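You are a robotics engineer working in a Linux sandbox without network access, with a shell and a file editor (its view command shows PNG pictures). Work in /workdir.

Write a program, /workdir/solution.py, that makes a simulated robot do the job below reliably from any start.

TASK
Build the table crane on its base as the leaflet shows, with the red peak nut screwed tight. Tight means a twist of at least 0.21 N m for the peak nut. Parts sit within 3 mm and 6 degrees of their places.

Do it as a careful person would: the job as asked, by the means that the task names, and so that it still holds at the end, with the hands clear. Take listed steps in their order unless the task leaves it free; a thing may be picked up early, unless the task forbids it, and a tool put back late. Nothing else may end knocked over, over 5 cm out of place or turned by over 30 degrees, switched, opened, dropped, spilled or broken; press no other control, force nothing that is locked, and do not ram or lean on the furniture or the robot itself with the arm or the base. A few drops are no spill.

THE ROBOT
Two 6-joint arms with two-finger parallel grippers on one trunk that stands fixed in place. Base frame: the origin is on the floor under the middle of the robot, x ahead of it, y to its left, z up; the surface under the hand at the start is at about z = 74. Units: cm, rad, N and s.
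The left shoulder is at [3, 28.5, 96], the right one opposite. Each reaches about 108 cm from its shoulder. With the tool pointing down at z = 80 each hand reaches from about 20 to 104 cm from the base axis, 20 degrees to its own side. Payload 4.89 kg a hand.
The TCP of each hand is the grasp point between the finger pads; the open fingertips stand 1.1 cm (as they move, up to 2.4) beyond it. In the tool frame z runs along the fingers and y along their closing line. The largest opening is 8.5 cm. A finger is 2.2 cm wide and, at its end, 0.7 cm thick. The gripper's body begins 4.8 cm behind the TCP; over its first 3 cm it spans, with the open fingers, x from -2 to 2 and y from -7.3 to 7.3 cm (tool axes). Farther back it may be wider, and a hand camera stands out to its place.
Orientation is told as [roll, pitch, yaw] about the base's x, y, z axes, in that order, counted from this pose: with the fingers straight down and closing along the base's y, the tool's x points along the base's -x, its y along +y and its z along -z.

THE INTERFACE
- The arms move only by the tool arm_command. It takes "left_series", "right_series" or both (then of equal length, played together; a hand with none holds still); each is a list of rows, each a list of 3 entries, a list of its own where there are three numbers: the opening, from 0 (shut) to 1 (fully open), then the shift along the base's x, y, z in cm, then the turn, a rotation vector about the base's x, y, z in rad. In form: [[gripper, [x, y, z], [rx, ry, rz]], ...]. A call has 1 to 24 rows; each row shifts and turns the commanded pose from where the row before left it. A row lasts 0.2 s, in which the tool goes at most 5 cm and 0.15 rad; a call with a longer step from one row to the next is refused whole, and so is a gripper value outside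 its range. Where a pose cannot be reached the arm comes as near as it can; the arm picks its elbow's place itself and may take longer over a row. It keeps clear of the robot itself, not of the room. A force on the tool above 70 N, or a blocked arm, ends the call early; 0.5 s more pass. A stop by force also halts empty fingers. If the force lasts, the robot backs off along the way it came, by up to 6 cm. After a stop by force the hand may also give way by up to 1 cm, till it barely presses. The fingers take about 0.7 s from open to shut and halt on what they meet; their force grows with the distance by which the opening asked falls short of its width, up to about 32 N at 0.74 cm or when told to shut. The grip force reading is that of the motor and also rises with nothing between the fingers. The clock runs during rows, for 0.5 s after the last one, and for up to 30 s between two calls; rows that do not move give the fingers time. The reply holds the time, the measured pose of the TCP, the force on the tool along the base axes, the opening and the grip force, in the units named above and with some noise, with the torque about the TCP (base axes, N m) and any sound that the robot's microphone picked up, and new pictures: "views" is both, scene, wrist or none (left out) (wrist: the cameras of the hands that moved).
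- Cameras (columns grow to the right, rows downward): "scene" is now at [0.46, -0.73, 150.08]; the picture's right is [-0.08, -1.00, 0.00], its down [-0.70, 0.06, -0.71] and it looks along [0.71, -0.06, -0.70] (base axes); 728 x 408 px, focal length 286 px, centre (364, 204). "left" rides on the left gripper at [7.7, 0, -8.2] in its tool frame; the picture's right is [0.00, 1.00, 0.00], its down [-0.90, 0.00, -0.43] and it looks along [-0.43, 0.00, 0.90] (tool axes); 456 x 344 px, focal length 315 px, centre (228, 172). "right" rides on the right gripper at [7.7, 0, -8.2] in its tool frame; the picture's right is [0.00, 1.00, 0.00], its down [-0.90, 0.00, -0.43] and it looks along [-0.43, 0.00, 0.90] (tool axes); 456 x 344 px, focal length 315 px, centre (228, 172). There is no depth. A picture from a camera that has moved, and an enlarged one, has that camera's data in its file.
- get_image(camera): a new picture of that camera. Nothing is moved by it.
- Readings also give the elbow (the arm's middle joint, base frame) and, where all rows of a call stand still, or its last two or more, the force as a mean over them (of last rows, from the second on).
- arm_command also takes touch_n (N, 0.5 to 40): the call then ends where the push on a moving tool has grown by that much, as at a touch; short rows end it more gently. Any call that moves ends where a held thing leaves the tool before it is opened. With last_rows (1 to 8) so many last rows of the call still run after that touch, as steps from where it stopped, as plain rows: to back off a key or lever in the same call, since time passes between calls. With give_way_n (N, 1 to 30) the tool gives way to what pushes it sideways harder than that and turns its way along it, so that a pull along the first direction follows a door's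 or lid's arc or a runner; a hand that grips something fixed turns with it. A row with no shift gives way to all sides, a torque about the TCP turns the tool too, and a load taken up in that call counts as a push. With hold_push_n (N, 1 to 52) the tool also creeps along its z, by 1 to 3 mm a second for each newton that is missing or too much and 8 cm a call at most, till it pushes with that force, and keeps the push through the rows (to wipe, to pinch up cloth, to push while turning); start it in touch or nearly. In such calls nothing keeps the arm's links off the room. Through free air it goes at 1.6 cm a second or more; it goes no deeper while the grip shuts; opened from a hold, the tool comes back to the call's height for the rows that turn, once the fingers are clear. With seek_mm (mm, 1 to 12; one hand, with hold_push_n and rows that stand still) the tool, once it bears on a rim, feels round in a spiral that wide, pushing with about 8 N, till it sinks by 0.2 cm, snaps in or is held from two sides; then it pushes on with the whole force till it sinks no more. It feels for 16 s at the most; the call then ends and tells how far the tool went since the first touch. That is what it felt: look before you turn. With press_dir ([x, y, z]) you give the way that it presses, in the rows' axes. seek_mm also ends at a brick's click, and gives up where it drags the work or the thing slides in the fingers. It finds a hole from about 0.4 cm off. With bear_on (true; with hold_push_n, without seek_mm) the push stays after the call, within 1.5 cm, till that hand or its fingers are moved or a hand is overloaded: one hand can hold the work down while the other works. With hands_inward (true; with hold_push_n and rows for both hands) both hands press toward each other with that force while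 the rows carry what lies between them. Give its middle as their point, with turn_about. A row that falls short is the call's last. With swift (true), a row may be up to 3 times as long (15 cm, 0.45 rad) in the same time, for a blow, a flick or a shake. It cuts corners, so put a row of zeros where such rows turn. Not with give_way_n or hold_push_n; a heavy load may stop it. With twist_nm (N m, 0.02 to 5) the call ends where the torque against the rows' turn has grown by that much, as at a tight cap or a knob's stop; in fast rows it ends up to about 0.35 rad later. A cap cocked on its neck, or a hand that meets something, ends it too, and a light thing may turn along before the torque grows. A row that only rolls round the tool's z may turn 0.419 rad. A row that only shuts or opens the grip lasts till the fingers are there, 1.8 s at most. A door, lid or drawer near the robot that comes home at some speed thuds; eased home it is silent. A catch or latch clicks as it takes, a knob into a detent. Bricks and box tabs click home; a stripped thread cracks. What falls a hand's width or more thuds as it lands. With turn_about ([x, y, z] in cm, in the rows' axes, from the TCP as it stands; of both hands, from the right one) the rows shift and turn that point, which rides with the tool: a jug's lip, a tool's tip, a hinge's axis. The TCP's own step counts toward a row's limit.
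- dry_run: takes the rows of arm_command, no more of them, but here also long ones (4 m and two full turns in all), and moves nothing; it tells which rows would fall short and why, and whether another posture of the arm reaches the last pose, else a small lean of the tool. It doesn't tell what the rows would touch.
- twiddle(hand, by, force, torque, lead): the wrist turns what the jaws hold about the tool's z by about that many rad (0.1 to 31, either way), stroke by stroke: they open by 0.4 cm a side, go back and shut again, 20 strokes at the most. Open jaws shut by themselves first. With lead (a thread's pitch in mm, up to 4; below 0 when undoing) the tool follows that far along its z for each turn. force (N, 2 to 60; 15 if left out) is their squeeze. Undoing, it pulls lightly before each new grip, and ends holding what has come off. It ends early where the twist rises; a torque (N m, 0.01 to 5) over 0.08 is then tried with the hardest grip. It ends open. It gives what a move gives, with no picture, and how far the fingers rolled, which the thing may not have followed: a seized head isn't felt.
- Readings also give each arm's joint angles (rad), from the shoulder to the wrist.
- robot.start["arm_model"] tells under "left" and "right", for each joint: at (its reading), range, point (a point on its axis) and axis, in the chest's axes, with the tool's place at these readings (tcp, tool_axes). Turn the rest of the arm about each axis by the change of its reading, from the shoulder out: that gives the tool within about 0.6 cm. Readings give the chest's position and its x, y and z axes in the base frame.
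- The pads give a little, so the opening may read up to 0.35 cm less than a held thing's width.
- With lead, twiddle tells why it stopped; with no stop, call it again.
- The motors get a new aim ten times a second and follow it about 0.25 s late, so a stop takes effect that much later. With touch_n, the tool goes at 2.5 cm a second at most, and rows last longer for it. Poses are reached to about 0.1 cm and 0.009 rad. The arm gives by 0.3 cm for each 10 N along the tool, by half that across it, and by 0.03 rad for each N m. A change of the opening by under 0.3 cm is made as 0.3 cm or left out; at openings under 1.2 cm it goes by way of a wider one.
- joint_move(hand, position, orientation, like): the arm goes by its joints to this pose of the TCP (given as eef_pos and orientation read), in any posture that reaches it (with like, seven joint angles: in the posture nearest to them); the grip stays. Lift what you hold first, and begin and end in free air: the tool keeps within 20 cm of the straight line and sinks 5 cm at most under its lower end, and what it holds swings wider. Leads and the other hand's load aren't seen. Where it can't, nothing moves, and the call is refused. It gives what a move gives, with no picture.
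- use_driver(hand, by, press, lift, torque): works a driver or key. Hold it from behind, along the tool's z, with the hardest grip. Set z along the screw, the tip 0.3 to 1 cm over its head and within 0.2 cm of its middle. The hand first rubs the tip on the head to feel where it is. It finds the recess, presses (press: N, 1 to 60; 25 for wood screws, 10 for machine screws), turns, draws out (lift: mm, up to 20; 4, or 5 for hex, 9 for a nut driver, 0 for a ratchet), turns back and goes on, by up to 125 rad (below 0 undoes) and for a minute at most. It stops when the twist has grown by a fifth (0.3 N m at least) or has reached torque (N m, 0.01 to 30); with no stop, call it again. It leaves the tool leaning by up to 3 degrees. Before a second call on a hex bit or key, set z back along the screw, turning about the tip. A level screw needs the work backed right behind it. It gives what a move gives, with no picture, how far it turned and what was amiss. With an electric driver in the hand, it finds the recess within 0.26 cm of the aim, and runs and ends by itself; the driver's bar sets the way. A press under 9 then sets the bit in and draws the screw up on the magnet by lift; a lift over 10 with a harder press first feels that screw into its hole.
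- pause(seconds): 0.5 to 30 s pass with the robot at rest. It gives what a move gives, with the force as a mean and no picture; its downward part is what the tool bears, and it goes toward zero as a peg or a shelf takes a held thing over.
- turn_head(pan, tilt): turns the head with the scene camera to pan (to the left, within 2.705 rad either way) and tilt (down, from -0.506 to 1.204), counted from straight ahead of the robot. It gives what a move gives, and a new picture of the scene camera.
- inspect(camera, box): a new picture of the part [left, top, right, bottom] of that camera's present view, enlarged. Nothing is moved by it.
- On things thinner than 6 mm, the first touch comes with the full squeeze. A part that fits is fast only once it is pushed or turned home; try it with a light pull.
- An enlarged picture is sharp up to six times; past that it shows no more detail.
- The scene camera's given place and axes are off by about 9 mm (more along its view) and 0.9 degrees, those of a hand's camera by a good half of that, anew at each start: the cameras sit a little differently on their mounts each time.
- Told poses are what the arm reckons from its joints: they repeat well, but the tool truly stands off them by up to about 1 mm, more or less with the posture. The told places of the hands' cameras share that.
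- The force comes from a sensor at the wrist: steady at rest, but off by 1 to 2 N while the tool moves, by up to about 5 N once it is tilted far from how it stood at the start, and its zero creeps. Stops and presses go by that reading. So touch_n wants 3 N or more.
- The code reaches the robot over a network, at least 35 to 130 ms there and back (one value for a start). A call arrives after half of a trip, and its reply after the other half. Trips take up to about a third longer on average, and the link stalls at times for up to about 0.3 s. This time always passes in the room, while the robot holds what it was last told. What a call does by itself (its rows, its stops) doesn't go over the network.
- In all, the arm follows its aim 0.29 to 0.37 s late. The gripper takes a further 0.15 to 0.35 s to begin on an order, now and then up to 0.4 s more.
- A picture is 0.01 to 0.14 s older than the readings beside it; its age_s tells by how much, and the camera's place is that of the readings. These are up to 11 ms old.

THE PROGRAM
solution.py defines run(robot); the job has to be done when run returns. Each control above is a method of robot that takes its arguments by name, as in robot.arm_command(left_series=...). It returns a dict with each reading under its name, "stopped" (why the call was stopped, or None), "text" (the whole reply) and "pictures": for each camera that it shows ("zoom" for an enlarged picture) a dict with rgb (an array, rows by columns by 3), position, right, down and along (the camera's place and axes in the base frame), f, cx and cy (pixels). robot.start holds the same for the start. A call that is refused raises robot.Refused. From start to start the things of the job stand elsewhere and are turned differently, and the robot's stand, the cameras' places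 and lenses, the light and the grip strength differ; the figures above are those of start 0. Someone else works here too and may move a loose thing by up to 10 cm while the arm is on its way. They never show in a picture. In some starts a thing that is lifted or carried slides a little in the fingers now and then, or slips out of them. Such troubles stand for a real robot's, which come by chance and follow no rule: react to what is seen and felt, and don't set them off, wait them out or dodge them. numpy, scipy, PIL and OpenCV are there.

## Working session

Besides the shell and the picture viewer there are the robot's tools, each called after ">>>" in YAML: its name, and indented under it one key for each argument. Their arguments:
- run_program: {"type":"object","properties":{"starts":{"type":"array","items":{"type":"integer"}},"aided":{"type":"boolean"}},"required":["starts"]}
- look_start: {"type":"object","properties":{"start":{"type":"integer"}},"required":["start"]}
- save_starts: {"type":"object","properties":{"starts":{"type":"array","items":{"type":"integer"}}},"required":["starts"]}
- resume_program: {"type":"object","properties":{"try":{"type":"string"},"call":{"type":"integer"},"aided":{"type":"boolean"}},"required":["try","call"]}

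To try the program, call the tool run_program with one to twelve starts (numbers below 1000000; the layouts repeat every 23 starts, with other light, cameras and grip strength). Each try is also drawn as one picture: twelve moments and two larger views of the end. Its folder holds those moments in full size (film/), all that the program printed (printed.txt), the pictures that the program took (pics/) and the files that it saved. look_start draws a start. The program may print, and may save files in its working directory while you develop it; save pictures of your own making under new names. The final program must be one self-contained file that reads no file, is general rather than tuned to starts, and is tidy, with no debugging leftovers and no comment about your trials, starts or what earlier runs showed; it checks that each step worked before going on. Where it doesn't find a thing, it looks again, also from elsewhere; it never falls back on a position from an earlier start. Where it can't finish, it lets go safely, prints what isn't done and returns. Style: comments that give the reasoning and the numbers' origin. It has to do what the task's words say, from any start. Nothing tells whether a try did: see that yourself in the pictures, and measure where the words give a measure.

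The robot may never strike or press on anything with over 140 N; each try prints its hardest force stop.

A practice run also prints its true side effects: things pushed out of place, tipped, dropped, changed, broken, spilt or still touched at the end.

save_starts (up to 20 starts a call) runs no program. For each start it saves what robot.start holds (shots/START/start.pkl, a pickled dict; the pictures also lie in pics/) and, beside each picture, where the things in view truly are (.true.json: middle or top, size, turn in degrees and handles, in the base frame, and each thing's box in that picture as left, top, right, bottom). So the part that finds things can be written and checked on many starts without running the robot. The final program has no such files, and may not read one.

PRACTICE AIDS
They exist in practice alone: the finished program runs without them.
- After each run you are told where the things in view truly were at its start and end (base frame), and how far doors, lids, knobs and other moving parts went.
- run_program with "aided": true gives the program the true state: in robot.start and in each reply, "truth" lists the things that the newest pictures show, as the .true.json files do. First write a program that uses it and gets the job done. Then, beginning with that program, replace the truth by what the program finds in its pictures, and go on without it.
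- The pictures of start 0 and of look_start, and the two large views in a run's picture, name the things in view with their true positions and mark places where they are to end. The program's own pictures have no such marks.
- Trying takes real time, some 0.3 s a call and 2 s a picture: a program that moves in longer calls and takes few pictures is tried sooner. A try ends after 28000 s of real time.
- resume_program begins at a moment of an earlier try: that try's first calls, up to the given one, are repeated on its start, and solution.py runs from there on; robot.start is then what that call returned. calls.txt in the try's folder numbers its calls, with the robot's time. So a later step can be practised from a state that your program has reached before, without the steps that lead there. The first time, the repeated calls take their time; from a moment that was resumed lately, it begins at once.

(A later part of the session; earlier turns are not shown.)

```bash
cd /workdir && cat build.sh && wc -l src/*.py && cat solution.py && cat dev/harness.py && cat src/a_head.py src/b_kit.py
```

```text
#!/bin/bash
# joins the sections into one program
cat /workdir/src/[a-z]_*.py > /workdir/dev/crane.py
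    99 src/a_head.py
   181 src/b_kit.py
   145 src/c_body.py
   108 src/d_world.py
   101 src/e_hand.py
   376 src/f_plan.py
   211 src/g_view.py
   178 src/h_search.py
   237 src/i_watch.py
   350 src/j_build.py
  1986 total
import sys; sys.path.insert(0,'/workdir/dev')
import harness
def run(robot): harness.run(robot)
"""Development only: runs the program with recording and notes in a file."""
import sys,time,traceback,pickle; sys.path.insert(0,'/workdir/dev')
import numpy as np, crane as C, rec, truth
def fmt(a):
    if isinstance(a,(float,np.floating)): return '%.2f'%a
    if isinstance(a,(tuple,list,np.ndarray)): return '['+' '.join(fmt(x) for x in a)+']'
    return str(a)[:48]
def run(robot,hook=None,main=None):
    r=rec.Rec(robot); log=open('notes.txt','w'); B=[]; t0=time.process_time()
    def note(*a): log.write('%3d %5.0f '%(r.n,r.t)+' '.join(map(fmt,a))+'\n'); log.flush()
    C.note=note
    def pr(*a): note('!!',*[str(x) for x in a]); log.write('    '+' '.join(map(str,a))+'\n'); print('%d %.0fs'%(r.n,r.t),*a)
    C.print=pr
    init=C.Builder.__init__
    def binit(s,rb): init(s,rb); B.append(s); hook and hook(s,r,note)
    look=C.Hand.look
    def hlook(h):
        w=B[0].world; r.tag=sys._getframe(1).f_code.co_name
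        r.note('world',h.side,h.tool,h.gap,[(t.shape.name,t.pose,t is h.holds) for t in w.things],h.mount,w.table)
        return look(h)
    C.Builder.__init__=binit; C.Hand.look=hlook
    try: (main or C.run)(r)
    except Exception: note('CRASH'); print(traceback.format_exc()[-1500:])
    finally: C.Builder.__init__=init; C.Hand.look=look
    print('calls',r.n,'t',r.t,'cpu %.0f'%(time.process_time()-t0))
"""Builds the table crane.

The hand cameras find the parts by fitting measured models of them to the
pictures.  A planner picks hand, grip and way for each part, and sets a part
down for a new grip where one grip can't serve both ends.  Each part is looked
at before it is taken, in the hand above its place, and again once it is there.

Units are cm, rad and N.  A pose is a 4 x 4 matrix in the robot's base frame.
"""
import collections
import functools
import itertools
import math

import cv2
import numpy as np
from scipy.optimize import least_squares
from scipy.spatial import ConvexHull
from scipy.spatial.transform import Rotation

UP = np.array([0., 0., 1.])
DEG = math.pi / 180


def note(*a):
    pass


class Trouble(Exception):
    """A step went wrong; the text says how."""


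# ------------------------------------------------------------ rigid motions

def unit(v):
    v = np.asarray(v, float)
    return v / np.maximum(np.linalg.norm(v, axis=-1, keepdims=True), 1e-12)


def length(v):
    return float(np.linalg.norm(v))


def turn(vector):
    """Rotation matrix of a rotation vector (or of a stack of them)."""
    return Rotation.from_rotvec(vector).as_matrix()


def turn_vector(R):
    return Rotation.from_matrix(R).as_rotvec()


def pose(p=(0, 0, 0), R=np.eye(3)):
    p, R = np.asarray(p, float), np.asarray(R, float)
    T = np.zeros(np.broadcast_shapes(p.shape[:-1], R.shape[:-2]) + (4, 4))
    T[..., :3, :3], T[..., :3, 3], T[..., 3, 3] = R, p, 1
    return T


def spin(angle):
    """Pose (or stack of poses) turned about z."""
    return pose(R=turn(np.multiply.outer(angle, UP)))


def inverse(T):
    R = np.swapaxes(T[..., :3, :3], -1, -2)
    return pose(-(R @ T[..., :3, 3:])[..., 0], R)


def apply(T, points):
    return np.asarray(points) @ np.swapaxes(T[..., :3, :3], -1, -2) + T[..., None, :3, 3]


def shifted(T, d):
    return pose(T[..., :3, 3] + d, T[..., :3, :3])


def turned_about(T, point, R):
    return pose(point) @ pose(R=R) @ pose(-np.asarray(point)) @ T


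def apart(A, B):
    """Distance and angle between two poses."""
    return length(A[:3, 3] - B[:3, 3]), length(turn_vector(A[:3, :3].T @ B[:3, :3]))


def lean(T):
    """Angle between a pose's z axis and the vertical."""
    return np.arccos(np.clip(T[..., 2, 2], -1, 1))


def swing(a, b):
    """The least rotation that takes the unit vector a to b."""
    axis = np.cross(a, b)
    if length(axis) < 1e-9:
        axis = np.cross(a, [.6, .8, 0])
    return turn(unit(axis) * math.acos(np.clip(np.dot(a, b), -1, 1)))


# ------------------------------------------------------------------ the kit

def outline(a, b, r, z):
    """Corners of a rectangle with half sides a, b and corner radius r, at height z."""
    if r >= max(a, b):
        t = (np.arange(24) + .5) * math.pi / 12
        xy = r * np.c_[np.cos(t), np.sin(t)]
    else:
        xy = []
        for k, (sx, sy) in enumerate([(1, 1), (-1, 1), (-1, -1), (1, -1)]):
            t = (k + np.linspace(0, 1, 4 if r else 1)) * math.pi / 2
            xy.append(np.c_[sx * (a - r) + r * np.cos(t), sy * (b - r) + r * np.sin(t)])
        xy = np.vstack(xy)
    return np.c_[xy, np.full(len(xy), float(z))]


def block(z0, z1, a, b, r=0.):
    return [(z0, a, b, r), (z1, a, b, r)]


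def lathe(*rings):
    return [(z, r, r, r) for z, r in rings]


def spread(half, step):
    """Evenly spread values from -half to half, at most step apart."""
    return np.linspace(-half, half, int(math.ceil(2 * half / step - 1e-6)) + 1)


def grid(*axes):
    return np.array(list(itertools.product(*axes)), float)


class Shape:
    """A kind of part: edges and colours for the cameras, solids and grips for the planner."""

    def __init__(self, name, turns, colour, step=.15):
        self.name, self.colour, self.step = name, colour, step
        # The turns about z that leave the part looking and fitting the same.
        self.alike = spin(np.arange(turns) * 2 * math.pi / turns)
        self.round = turns > 4
        self.edges, self.pieces, self.hulls, self.prisms = [], [], [], []
        self.balls, self.faces = [], []

    def line(self, a, b, n1, n2, sharp):
        """Sample points of an edge between two faces with the normals n1 and n2."""
        size = length(b - a)
        n = max(1, round(size / self.step))
        for t in (np.arange(n) + .5) / n:
            self.edges.append(np.r_[a + t * (b - a), (b - a) / size, n1, n2, sharp, size / n])

    def body(self, profile, at=(0, 0), colour=None, drawn=True, opaque=True):
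        """A convex piece; profile lists (z, half x, half y, corner radius) from below."""
        rings = [outline(a, b, r, z) + [*at, 0] for z, a, b, r in profile]
        sides = [unit(np.cross(np.roll(lo, -1, 0) - lo, hi - lo)) for lo, hi in zip(rings, rings[1:])]
        m = len(rings[0])
        if drawn:
            normals = [np.tile(-UP, (m, 1))] + sides + [np.tile(UP, (m, 1))]
            for k, i in itertools.product(range(len(rings)), range(m)):
                self.line(rings[k][i], rings[k][(i + 1) % m], normals[k][i], normals[k + 1][i], True)
                if k:
                    self.line(rings[k - 1][i], rings[k][i], sides[k - 1][i - 1], sides[k - 1][i], m == 4)
        z0, z1 = profile[0][0], profile[-1][0]
        _, a, b, r = max(profile, key=lambda ring: ring[1])
        half, middle = np.array([a, b, (z1 - z0) / 2]), np.array([*at, (z0 + z1) / 2])
        self.prisms.append(np.r_[middle, half, r])
        # Balls that fill the piece stand for it while it is carried.
        size = np.clip(half.min(), .1, .7)
        for p in grid(*[spread(max(h - size, 0), 1.) for h in half]):
            if prism_distance(p, half, r) < -.6 * size:
                self.balls.append(np.r_[middle + p, size + .1])
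        corners = np.vstack(rings)
        self.pieces.append((corners, colour or self.colour))
        if opaque:
            self.hulls.append((np.unique(ConvexHull(corners).equations.round(5), axis=0), corners, colour or self.colour))
        return self

    def rim(self, z, a, b, r, at=(0, 0), normal=UP):
        """The edge of a hole or a mark in a level face."""
        ring = outline(a, b, r, z) + [*at, 0]
        for p, q in zip(ring, np.roll(ring, -1, 0)):
            self.line(p, q, normal, normal, True)
        return self

    def face(self, axis, middle, half, cost=0.):
        """A block (middle, half sizes) that the pads may take across the given axis."""
        self.faces.append((axis, np.array(middle, float), np.array(half, float), cost))
        return self

    def finish(self, weight_at, *downs):
        """downs: for each way in which the part can lie, its direction that then points down; the usual one first."""
        self.edges, self.prisms, self.balls = np.reshape(self.edges, (-1, 14)), np.array(self.prisms), np.array(self.balls)
        corners = np.vstack([corners for corners, _ in self.pieces])
        self.corners = corners[ConvexHull(corners).vertices]
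        self.middle = np.array(weight_at, float)
        self.radius = np.linalg.norm(self.corners - self.middle, axis=1).max()
        self.grips = list_grips(self)
        self.rests = [pose((self.corners @ down).max() * UP, swing(down, -UP)) for down in unit(downs)]
        return self


def prism_distance(p, half, r):
    """Signed distance of points from an upright block with corner radius r, centred on 0."""
    q = np.abs(p) - half
    qx, qy, qz = q[..., 0] + r, q[..., 1] + r, q[..., 2]
    side = np.hypot(np.maximum(qx, 0), np.maximum(qy, 0)) + np.minimum(np.maximum(qx, qy), 0) - r
    return np.hypot(np.maximum(side, 0), np.maximum(qz, 0)) + np.minimum(np.maximum(side, qz), 0)


def make_kit():
    """The kit's parts, as measured in close-ups.  Each origin lies where the part bears on the one below."""
    x, y = np.eye(3)[:2]

    def spigot(z):
        return block(z, z + 1, 1.5, 1.5, .2) + [(z + 1.2, 1.3, 1.3, .1)]

    base = Shape('base', 1, 'dark', .25).body(block(0, 1, 8, 6.5, .6))
    base.body(block(1, 1.6, 2.2, 2.2, .2), colour='orange').body(spigot(1.6), colour='orange')
    for at in grid((-5.8, 5.8), (-2.8, 2.8)):
        base.body(lathe((1, .3), (3.65, .3), (3.8, .2)), at, 'any')
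    base.body(block(1, 1.01, 3.2, .15), (0, -6.2), 'yellow')
    base.face(0, (0, 0, 2.2), (1.5, 1.3, .4)).face(1, (0, 0, 2.2), (1.3, 1.5, .4)).finish((0, 0, .6), -UP)

    slab = Shape('slab', 2, 'stone').body(block(0, 1.6, 1.8, 4.5, .25))
    for at in ((0, -2.8), (0, 2.8)):
        slab.rim(0, .34, .34, .34, at, -UP).rim(1.6, .34, .34, .34, at)
    slab.face(0, (0, 0, .8), (1.8, 4.2, .8)).face(2, (0, 0, .8), (1.8, 4.2, .8), .5).finish((0, 0, .8), -UP, x, y)

    mast = Shape('mast', 4, 'orange').body(block(0, 5.4, 2.2, 2.2, .2)).body(spigot(5.4))
    mast.face(0, (0, 0, 3.9), (2.2, 2, 1.5)).finish((0, 0, 3), -UP, x, UP)

    deck = Shape('deck', 1, 'black').body(block(0, 1.3, 2.2, 2.2, .2)).body(lathe((1.3, 2.68), (1.7, 2.68)))
    deck.body(block(1.8, 2.3, 2.2, 3.8, .1), (0, -1.6))
    deck.body(lathe((2.3, .4), (5.35, .4), (5.5, .3)), colour='any')
    deck.body(lathe((2.3, .3), (3.7, .3), (3.8, .2)), (-1.4, 0), 'any')
    deck.body(block(2.3, 3.15, .7, .7, .15) + [(3.3, .55, .55, .1)], (0, -3.9))
    deck.face(0, (0, 0, 1.5), (2.68, .6, .2))
    deck.finish((0, -.5, 1.6), -UP, (.94, 0, -.33), (-.94, 0, -.33), (0, .94, -.33),
                (.86, 0, .51), (-.86, 0, .51), (0, .85, .53), (0, -.47, .88))

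    jib = Shape('jib', 1, 'orange', .2).body(block(0, 2.2, 2.2, 1.5))
    jib.body(block(0, .4, 4.8, 1.8), (-7, 0)).body(block(.4, 1.2, 4, 1.8), (-7.8, 0))
    jib.body(block(0, 2.2, .2, 1.3), (15.9, 0)).body(block(0, 1, 1.5, 1.4), (17.5, 0))
    for side, z in ((-1.1, .15), (1.1, .15), (0, 2.05)):
        jib.body(block(z - .15, z + .15, 6.75, .15), (8.95, side))
    jib.body(block(0, 1.5, 6.75, .9), (8.95, 0), 'any', drawn=False, opaque=False)
    jib.rim(1.2, 1.55, 1.35, 0, (-5.7, 0)).rim(1.2, .65, 1.45, 0, (-8.95, 0)).rim(1.2, .65, 1.45, 0, (-10.75, 0))
    jib.rim(2.2, .45, .45, .45).rim(2.2, .34, .34, .34, (-1.4, 0)).rim(1, .8, .8, .8, (17.5, 0))
    jib.face(1, (0, 0, 1.1), (2.2, 1.5, 1.1)).finish((2, 0, .8), -UP, y, -y, UP)

    nut = Shape('nut', 24, 'red', .1).body(lathe((0, .87), (.5, .87))).body(lathe((.5, 1.39), (1.6, 1.39)))
    nut.body(block(1.6, 3.6, .7, .7, .2), drawn=False, opaque=False)
    nut.body(lathe((3.6, 1), (3.8, 1), (4.4, .2))).rim(0, .45, .45, .45, normal=-UP)
    nut.face(1, (0, 0, 1.05), (.3, 1.39, .55)).finish((0, 0, 1.7), (.98, 0, .18), -UP)

    hook = Shape('hook', 24, 'yellow', .1).body(lathe((0, 1.2), (1.5, 1.2), (1.6, 1.1)))
    hook.body(lathe((-.9, .55), (-.7, .75), (0, .75))).body(lathe((-2.6, .11), (-.9, .11)), colour='any')
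    hook.body(lathe((-3.8, .35), (-3.6, .55), (-2.8, .55), (-2.6, .35)))
    hook.body(lathe((-5, .5), (-3.8, .5)), colour='any', drawn=False, opaque=False)
    hook.face(1, (0, 0, .95), (.3, 1.2, .53)).finish((0, 0, .1), (.98, 0, -.17), UP)

    winch = Shape('winch', 2, 'blue', .1).body([(0, 1.4, 1.2, .1)] + block(.1, 1.2, 1.5, 1.3, .2))
    for side in (-1.15, 1.15):
        winch.body(block(1.2, 2.9, 1.1, .15) + [(3, 1.02, .07, 0)], (0, side))
    winch.body(block(1.3, 2.8, .7, 1), colour='any', drawn=False)
    winch.face(1, (0, 0, 2.1), (1.1, 1.3, .9)).finish((0, 0, 1.3), -UP, y, (.97, 0, .23), UP)

    cab = Shape('cab', 2, 'white', .1).body(block(0, 2.9, 1.5, 1.4, .25) + [(3, 1.42, 1.32, .17)])
    cab.face(0, (0, 0, 1.9), (1.5, 1.15, 1)).face(1, (0, 0, 1.9), (1.25, 1.4, 1)).finish((0, 0, 1.5), -UP, x, y, UP)

    weight = Shape('counterweight', 2, 'stone', .1)
    weight.body([(0, .5, 1.3, .05)] + block(.1, 2.93, .6, 1.4, .1) + [(3, .53, 1.33, .05)])
    weight.face(1, (0, 0, 2), (.5, 1.4, .9)).face(0, (0, 0, 2), (.6, 1.3, .9), .2).finish((0, 0, 1.5), -UP, x, y, UP)

    # The hook's stand is screwed to the table.
    stand = Shape('stand', 4, 'dark').body(block(0, 5.3, 2, 2, .4)).rim(5.3, .85, .85, .85).finish((0, 0, 2.65), -UP)
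    # An A3 sheet, with a margin at its sides; it leans back by 16 degrees or a little more.
    leaflet = Shape('leaflet', 1, 'any').body(block(-1, 30, 1.5, 22.5), (1.5, 0), drawn=False).finish((1.5, 0, 15), -UP)
    return {s.name: s for s in (leaflet, base, mast, jib, deck, stand, slab, cab, winch, nut, hook, weight)}
```

```bash
cd /workdir && cat src/c_body.py src/d_world.py src/e_hand.py
```

```text
# --------------------------------------------------------- the robot's body

FULL_GAP = 8.53    # the gap that the fingers read when told to open fully
SLACK = .5         # room between each pad and the part as the fingers go round it
# Fingers straight down, closing along the base's y: the zero of the told orientations.
FINGERS_DOWN = np.diag([-1., 1., -1.])


def fingertip(gap):
    """How far the tips stand beyond the TCP.  Each finger swings on a link of 5.7 cm."""
    return math.sqrt(5.7 ** 2 - (gap / 2 - .6) ** 2) - 3.28


def chain(a, b, radius, xs=(0,)):
    """Balls along a link from a to b, given as (y, z) in the tool frame."""
    steps = np.linspace(0, 1, int(math.dist(a, b) / (1.3 * radius)) + 2)
    return [(x, *(np.array(a) * (1 - t) + np.array(b) * t), radius) for t in steps for x in xs]


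def pad_balls(gap):
    """Balls (x, y, z, radius) that fill both pads: 2.2 wide, 3.75 long, 0.7 thick at the end and 1 behind it."""
    y, tip = gap / 2, fingertip(gap)
    one = np.array(chain((y + .37, tip - .33), (y + .37, tip - .6), .37, (-.77, -.26, .26, .77))
                   + chain((y + .52, tip - 1.1), (y + .55, tip - 3.5), .52, (-.62, 0, .62)))
    return np.vstack([one, one * [1, -1, 1, 1]])


def gripper_balls(gap):
    """Balls that fill the rest of the gripper, measured in side views of it."""
    y, tip = gap / 2, fingertip(gap)
    knuckle, corner = (y + .65, tip - 4.3), (y + 2.4, tip - 4.8)
    elbow = (5.4 + .11 * gap, -6.1 - .28 * gap)
    one = np.array(chain(knuckle, (1.3, -7.6), .65, (-1.3, 0, 1.3)) + chain(knuckle, corner, .7, (-.7, .7))
                   + chain(corner, elbow, .8, (-1, 0, 1)) + chain(elbow, (3, -8.3), .9))
    palm = [(x, y, -5.9, 1.15) for x in (-.9, .9) for y in (-1.5, 0, 1.5)] + [(0, -2, -8, 2.2), (0, 2, -8, 2.2)]
    barrel = [(2.3 * math.cos(t), 2.3 * math.sin(t), -11, 1.6) for t in np.arange(8) * math.pi / 4]
    barrel += [(0, 0, z, 4.2) for z in (-14, -17, -20)]
    cameras = [(8.3, 0, -9.5, 2.1), (5.5, 0, -11.3, 1.2)] + [(-4.3, y, z, 1.4) for y in (-.8, .8) for z in (-9, -11)]
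    return np.vstack([one, one * [1, -1, 1, 1], palm, barrel, cameras])


class Grip:
    """A way to hold a part: the tool's pose in the part's frame."""

    def __init__(self, tool, width, cost):
        self.tool, self.width, self.cost = tool, width, cost
        self.pitch = math.acos(np.clip(-tool[2, 2], -1, 1))
        self.open = width + 2 * SLACK


def list_grips(shape):
    """Grips on each pair of faces, from all sides and at several depths."""
    grips = []
    for axis, middle, half, cost in shape.faces:
        width, tip = 2 * half[axis], fingertip(2 * half[axis])
        spots = middle + grid(*[[0] if k == axis else spread(half[k] - .05, .12) for k in range(3)])
        # A good grip has 3.5 cm^2 of the face under the pads, or all of a smaller one.
        size = 4 * np.prod(half) / half[axis]
        enough = min(3.5 / size, 1)
        balls = np.vstack([pad_balls(width + 2 * SLACK), gripper_balls(width)])
        start = -UP if axis < 2 else np.array([1., 0, 0])
        # A half turn of the part stands in for a half turn of the hand.
        signs = (1,) if len(shape.alike) > 1 and axis < 2 else (1, -1)
        for sign, angle in itertools.product(signs, np.arange(-170, 181, 10) * DEG):
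            y = sign * np.eye(3)[axis]
            z = turn(angle * y) @ start
            R = np.c_[np.cross(y, z), y, z]
            # The small round parts need the pads off centre, to keep their corners off the table when tilted.
            slides = (0, -.35, .35) if shape.round and 25 * DEG < abs(angle) < 65 * DEG else (0,)
            for depth, slide in itertools.product((1.3, .9, .55, .25, 0, -.3), slides):
                tool = pose(middle + R @ [slide, 0, depth - tip], R)
                local = apply(inverse(tool), spots)
                under = (np.abs(local[:, 0]) < 1.1) & (local[:, 2] < tip) & (local[:, 2] > tip - 3.75)
                share = min(under.mean() / enough, 1)
                if share < (.7 if size < 1.3 else .37):
                    continue
                points = apply(tool, balls[:, :3])
                if min((prism_distance(points - p[:3], p[3:6], p[6]) - balls[:, 3]).min() for p in shape.prisms) > .25:
                    # Seen along its axis, a round part doesn't show how it leans in the fingers.
                    blind = shape.round and abs(unit(apply(tool, [[7.7, 0, -8.2]])[0] - middle)[2]) > .9
                    grips.append(Grip(tool, width, cost + 1 - share + .05 * abs(depth - .9) + .1 * abs(slide) + .6 * blind))
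    return grips


class Arm:
    """The arm's links, from the robot's own model.  The elbow stays up and the wrist points outward."""

    def __init__(self, start, side):
        model, chest = start['arm_model'][side], np.array(start['chest position'])
        root, shoulder, _, elbow, wrist1, wrist2, wrist3 = np.array(model['point']) + chest
        across = np.array(model['axis'][1])
        self.root = root
        self.offsets = [(p - root) @ across for p in (shoulder, elbow, wrist2)]
        self.upper = length(np.cross(elbow - shoulder, across))
        self.fore = length(np.cross(wrist1 - elbow, across))
        z = np.array(model['tool_axes'][2])
        self.wrist = length(np.cross(wrist3 - wrist2, z))
        self.hand = (np.array(model['tcp']) + chest - wrist2) @ z
        self.roll_limit = model['range'][6][1] - .08

    def frame(self, p, z):
        """For tools at p pointing along z: the wrist's centre, the arm plane's normal, the wrist link's direction."""
        centre = p - self.hand * z
        d = centre - self.root
        far = np.maximum(np.hypot(d[:, 0], d[:, 1]), 20)
        heading = np.arctan2(d[:, 1], d[:, 0]) - np.arcsin(self.offsets[2] / far)
        across = np.c_[-np.sin(heading), np.cos(heading), 0 * heading]
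        return centre, across, unit(np.cross(z, across))

    def rolls(self, T):
        """The last joint's angle: zero with the camera on the robot's side."""
        link = self.frame(T[:, :3, 3], T[:, :3, 2])[2]
        return np.arctan2((link * T[:, :3, 1]).sum(1), -(link * T[:, :3, 0]).sum(1))

    def tools(self, p, z, roll):
        link = self.frame(p, z)[2]
        side = np.cross(link, z)
        c, s = np.cos(roll)[:, None], np.sin(roll)[:, None]
        return pose(p, np.stack([s * side - c * link, c * side + s * link, z], 2))

    def spare(self, T):
        """How much farther the arm could stretch; negative also where the wrist can't take the pose."""
        centre, across, link = self.frame(T[:, :3, 3], T[:, :3, 2])
        span = np.linalg.norm(centre - self.wrist * link - self.offsets[2] * across - self.root, axis=1)
        # Within 30 degrees of the plane's normal the wrist swings wildly for small turns of the tool.
        wrist_ok = (np.abs((T[:, :3, 2] * across).sum(1)) < .87) & (np.abs(self.rolls(T)) < self.roll_limit)
        return np.where(wrist_ok & (span > 25), self.upper + self.fore - span, -1.)

    def balls(self, T):
        """Centres (poses x balls x 3) and radii of balls that cover the arm from the elbow to the wrist."""
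        centre, across, link = self.frame(T[:, :3, 3], T[:, :3, 2])
        second = centre - self.wrist * link
        first = second + (self.offsets[1] - self.offsets[2]) * across
        shoulder = self.root + self.offsets[1] * across
        span = np.linalg.norm(first - shoulder, axis=1, keepdims=True)
        out = (first - shoulder) / span
        along = np.minimum((span ** 2 + self.upper ** 2 - self.fore ** 2) / (2 * span), self.upper)
        elbow = shoulder + along * out + np.sqrt(self.upper ** 2 - along ** 2) * np.cross(out, across)
        inward = unit(second - first)
        centres = [centre, centre - 2.5 * T[:, :3, 2], centre - 5 * link, second, second - 2.5 * link,
                   first - 2.5 * inward, first + 4 * inward, first + 8 * inward]
        centres += [first + t * (elbow - first) for t in np.linspace(0, 1, 10)]
        return np.stack(centres, 1), np.r_[np.full(8, 4.8), np.linspace(4.8, 5.5, 9), 7.5]


# ------------------------------------------------- the table and what is on it

class Step:
    """One part of the crane: its kind, the earlier part that takes it, and its place in that part's frame."""

    def __init__(self, name, on, at, depth, push):
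        self.name, self.on, self.at = name, on, np.array(at, float)
        self.depth = depth    # how far it slides from the first possible touch to its seat
        self.push = push      # the force to seat it with; the tower would lean under more than 3 N beside its axis


# The leaflet's order.  The base is part 0; its x runs along the jib, its FRONT stripe is at -y.
STEPS = [Step('slab', 0, (5.8, 0, 1), 2.8, 12), Step('slab', 0, (-5.8, 0, 1), 2.8, 12),
         Step('slab', 0, (5.8, 0, 2.6), 1.2, 12), Step('slab', 0, (-5.8, 0, 2.6), 1.2, 12),
         Step('mast', 0, (0, 0, 1.6), 1.2, 12), Step('mast', 5, (0, 0, 5.4), 1.2, 10), Step('mast', 6, (0, 0, 5.4), 1.2, 10),
         Step('deck', 7, (0, 0, 5.4), 1.2, 10), Step('jib', 8, (0, 0, 2.3), 3.2, 8), Step('nut', 9, (0, 0, 2.2), 1, 3),
         Step('hook', 9, (17.5, 0, 1), 5, 3), Step('winch', 9, (-5.7, 0, .4), .8, 3), Step('cab', 8, (0, -3.9, 2.3), 1, 3),
         Step('counterweight', 9, (-8.95, 0, .4), .8, 3), Step('counterweight', 9, (-10.75, 0, .4), .8, 3)]
COUNTS = collections.Counter(['base', 'stand'] + [step.name for step in STEPS])


def heading(T):
    return math.atan2(T[1, 0], T[0, 0])


def seat(step, below):
    """A step's pose on the part below: upright, whatever that part's slight lean."""
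    return shifted(spin(heading(below)), apply(below, step.at[None])[0])


class Thing:
    """One part, where it is believed to be."""

    def __init__(self, shape, T, resting=True):
        self.shape, self.pose = shape, T
        self.resting = resting    # it lies flat on a known floor, as against leaning on something

    @property
    def middle(self):
        return apply(self.pose, self.shape.middle[None])[0]

    @property
    def balls(self):
        return apply(self.pose, self.shape.balls[:, :3])[None], self.shape.balls[:, 3]


class World:
    def __init__(self, table):
        self.table = table
        self.kit = make_kit()
        self.things = []
        self.crane = []                  # the base and the parts built on it, in order
        self.spots = np.zeros((0, 2))    # places on the table where a part may be set down

    def all(self, name):
        return [t for t in self.things if t.shape.name == name]

    def loose(self, name=None):
        return [t for t in self.things if t.shape.grips and t not in self.crane and name in (None, t.shape.name)]

    def others(self, *things):
        return [t for t in self.things if t not in things]

    def foreseen(self, base=None):
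        """The whole crane as it will stand; on the base where it is, or on one at another pose."""
        parts = list(self.crane) if base is None else [Thing(self.kit['base'], base)]
        for step in STEPS[len(parts) - 1:]:
            parts.append(Thing(self.kit[step.name], seat(step, parts[step.on].pose)))
        return parts

    def shift(self, thing, T):
        """Gives a thing a new pose, and takes along what is built on it."""
        change, thing.pose = T @ inverse(thing.pose), T
        for step, part in zip(STEPS, self.crane[1:]):
            if self.crane[step.on] is thing:
                self.shift(part, change @ part.pose)

    def room(self, points, radii, things, floor=0.):
        """For each set of balls (sets x balls x 3), its least distance, up to 3 cm, from the things and from a floor over the table."""
        # The table's height is known best of all, so room above it counts double.
        room = np.minimum(2 * (points[..., 2] - radii - self.table - np.reshape(floor, (-1, 1))) - .15, 3)
        for thing in things:
            near = np.linalg.norm(points - thing.middle, axis=-1) < thing.shape.radius + radii + 3
            if near.any():
                prisms = thing.shape.prisms
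                local = apply(inverse(thing.pose), points[near])[:, None] - prisms[:, :3]
                distance = prism_distance(local, prisms[:, 3:6], prisms[:, 6]).min(1)
                room[near] = np.minimum(room[near], distance - np.broadcast_to(radii, near.shape)[near])
        return room.min(-1)

    def part_room(self, thing, things):
        return self.room(*thing.balls, things, -9)[0]

    def hand_room(self, arm, tools, gap, things, load=None, floor=0.):
        """The least room round the arm and its load (balls in the tool frame) for each tool pose."""
        # The farther from the pads, the less exact the model; the balls grow by that doubt.
        balls = [pad_balls(gap), gripper_balls(gap) + [0, 0, 0, .25]]
        balls = np.vstack(balls if load is None else balls + [load])
        centres, radii = arm.balls(tools)
        points = np.concatenate([apply(tools, balls[:, :3]), centres], 1)
        return self.room(points, np.r_[balls[:, 3], radii + .7], things, floor)


def carried(shape, tool_in_part):
    """The balls of a held part, in the tool frame."""
    return np.c_[apply(inverse(tool_in_part), shape.balls[:, :3]), shape.balls[:, 3]]


# ------------------------------------------------------------------- a hand

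ROW_CM, ROW_RAD = 4.6, .138    # a little under what a row may do


class Dropped(Trouble):
    """The part has left the fingers."""


class Changed(Trouble):
    """Something isn't where the plan has it."""


def line(A, B):
    """Poses from A to B, finely spaced, along a straight line and about one axis."""
    distance, angle = apart(A, B)
    t = np.linspace(0, 1, int(max(distance / .5, angle / .015)) + 2)[:, None]
    R = turn(t * turn_vector(B[:3, :3] @ A[:3, :3].T)) @ A[:3, :3]
    return pose(A[:3, 3] * (1 - t) + B[:3, 3] * t, R)


def row_poses(leg, slow=1.):
    """Picks the rows' ends from finely spaced poses.  The first and last row are short: the arm lags and would cut corners."""
    turns = np.linalg.norm(turn_vector(leg[1:, :3, :3] @ np.swapaxes(leg[:-1, :3, :3], 1, 2)), axis=1)
    shifts = np.linalg.norm(np.diff(leg[:, :3, 3], axis=0), axis=1)
    clock = np.r_[0, np.cumsum(np.maximum(shifts / ROW_CM, turns / ROW_RAD) * slow + 1e-9)]
    if clock[-1] < .35:
        return leg[-1:]
    shares = np.r_[.35, np.ones(max(0, math.ceil(clock[-1] - .7))), .35]
    poses = []
    for at in np.interp(np.cumsum(shares) / shares.sum() * clock[-1], clock, np.arange(len(leg))):
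        i = min(int(at), len(leg) - 2)
        A, B, t = leg[i], leg[i + 1], at - i
        poses.append(pose(A[:3, 3] * (1 - t) + B[:3, 3] * t, turn(t * turn_vector(B[:3, :3] @ A[:3, :3].T)) @ A[:3, :3]))
    return np.array(poses)


class Hand:
    def __init__(self, robot, side):
        self.robot, self.side = robot, side
        self.arm = Arm(robot.start, side)
        # Where it waits: beside its shoulder, high up, out of the other arm's way.
        self.rest = self.arm.tools(np.array([[42, 48 if side == 'left' else -48, 108.]]), -UP[None], np.zeros(1))[0]
        self.opening = 1.
        self.holds = None    # the part in the fingers
        self.grip = None     # the tool's pose in that part's frame
        self.width = 0.      # the part's width between the pads
        self.read(robot.start)
        picture = robot.start['pictures'][side]
        # Pixel centres lie half a pixel off the told coordinates.
        self.lens = picture['f'], np.array([picture['cx'], picture['cy']]) - .5, np.array(picture['rgb'].shape[1::-1])
        axes = Rotation.from_matrix(np.array([picture[k] for k in ('right', 'down', 'along')]).T).as_matrix()
        self.mount = inverse(self.tool) @ pose(picture['position'], axes)
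        self.white = np.full(3, 150, np.float32)    # what the table's green last made of white

    def look(self):
        rgb = self.robot.get_image(camera=self.side)['pictures'][self.side]['rgb']
        return View(self, self.tool, self.gap).expose(rgb)

    def read(self, reply):
        R = Rotation.from_euler('xyz', reply[self.side + '_orientation']).as_matrix()
        self.tool = pose(reply[self.side + '_eef_pos'], R @ FINGERS_DOWN)
        self.gap = reply[self.side + '_finger_gap']
        self.force = np.array(reply[self.side + '_wrist_force'])
        if self.holds:
            self.holds.pose = self.tool @ inverse(self.grip)
        return reply

    def rows(self, rows, **options):
        """Runs rows of (shift, turn); tells why they were stopped, if they were."""
        series = [[self.opening, [float(x) for x in shift], [float(x) for x in angle]] for shift, angle in rows]
        reply = self.read(self.robot.arm_command(**{self.side + '_series': series}, **options))
        if self.holds and (self.gap < .5 or 'left the tool' in (reply['stopped'] or '')):
            raise Dropped('the %s has left the fingers' % self.holds.shape.name)
        return reply['stopped']

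    def follow(self, legs, slow=1., **options):
        """Moves along the legs.  A row of rest at the end lets the arm settle on its aim."""
        poses = np.concatenate([row_poses(leg, slow) for leg in legs] + [legs[-1][-1:]])
        before = np.concatenate([legs[0][:1], poses[:-1]])
        rows = list(zip(poses[:, :3, 3] - before[:, :3, 3],
                        turn_vector(poses[:, :3, :3] @ np.swapaxes(before[:, :3, :3], 1, 2))))
        for part in np.array_split(np.arange(len(rows)), math.ceil(len(rows) / 24)):
            stopped = self.rows([rows[i] for i in part], **options)
            if stopped:
                return stopped
        return None

    def straight(self, T, slow=1., **options):
        return self.follow([line(self.tool, T)], slow, **options)

    @property
    def load(self):
        return carried(self.holds.shape, self.grip) if self.holds else None

    def set_gap(self, gap):
        """Sets the fingers and waits for them.  A gap of 0 grips with full force."""
        self.opening = min(gap / FULL_GAP, 1.)
        self.rows([(np.zeros(3), np.zeros(3))])
```

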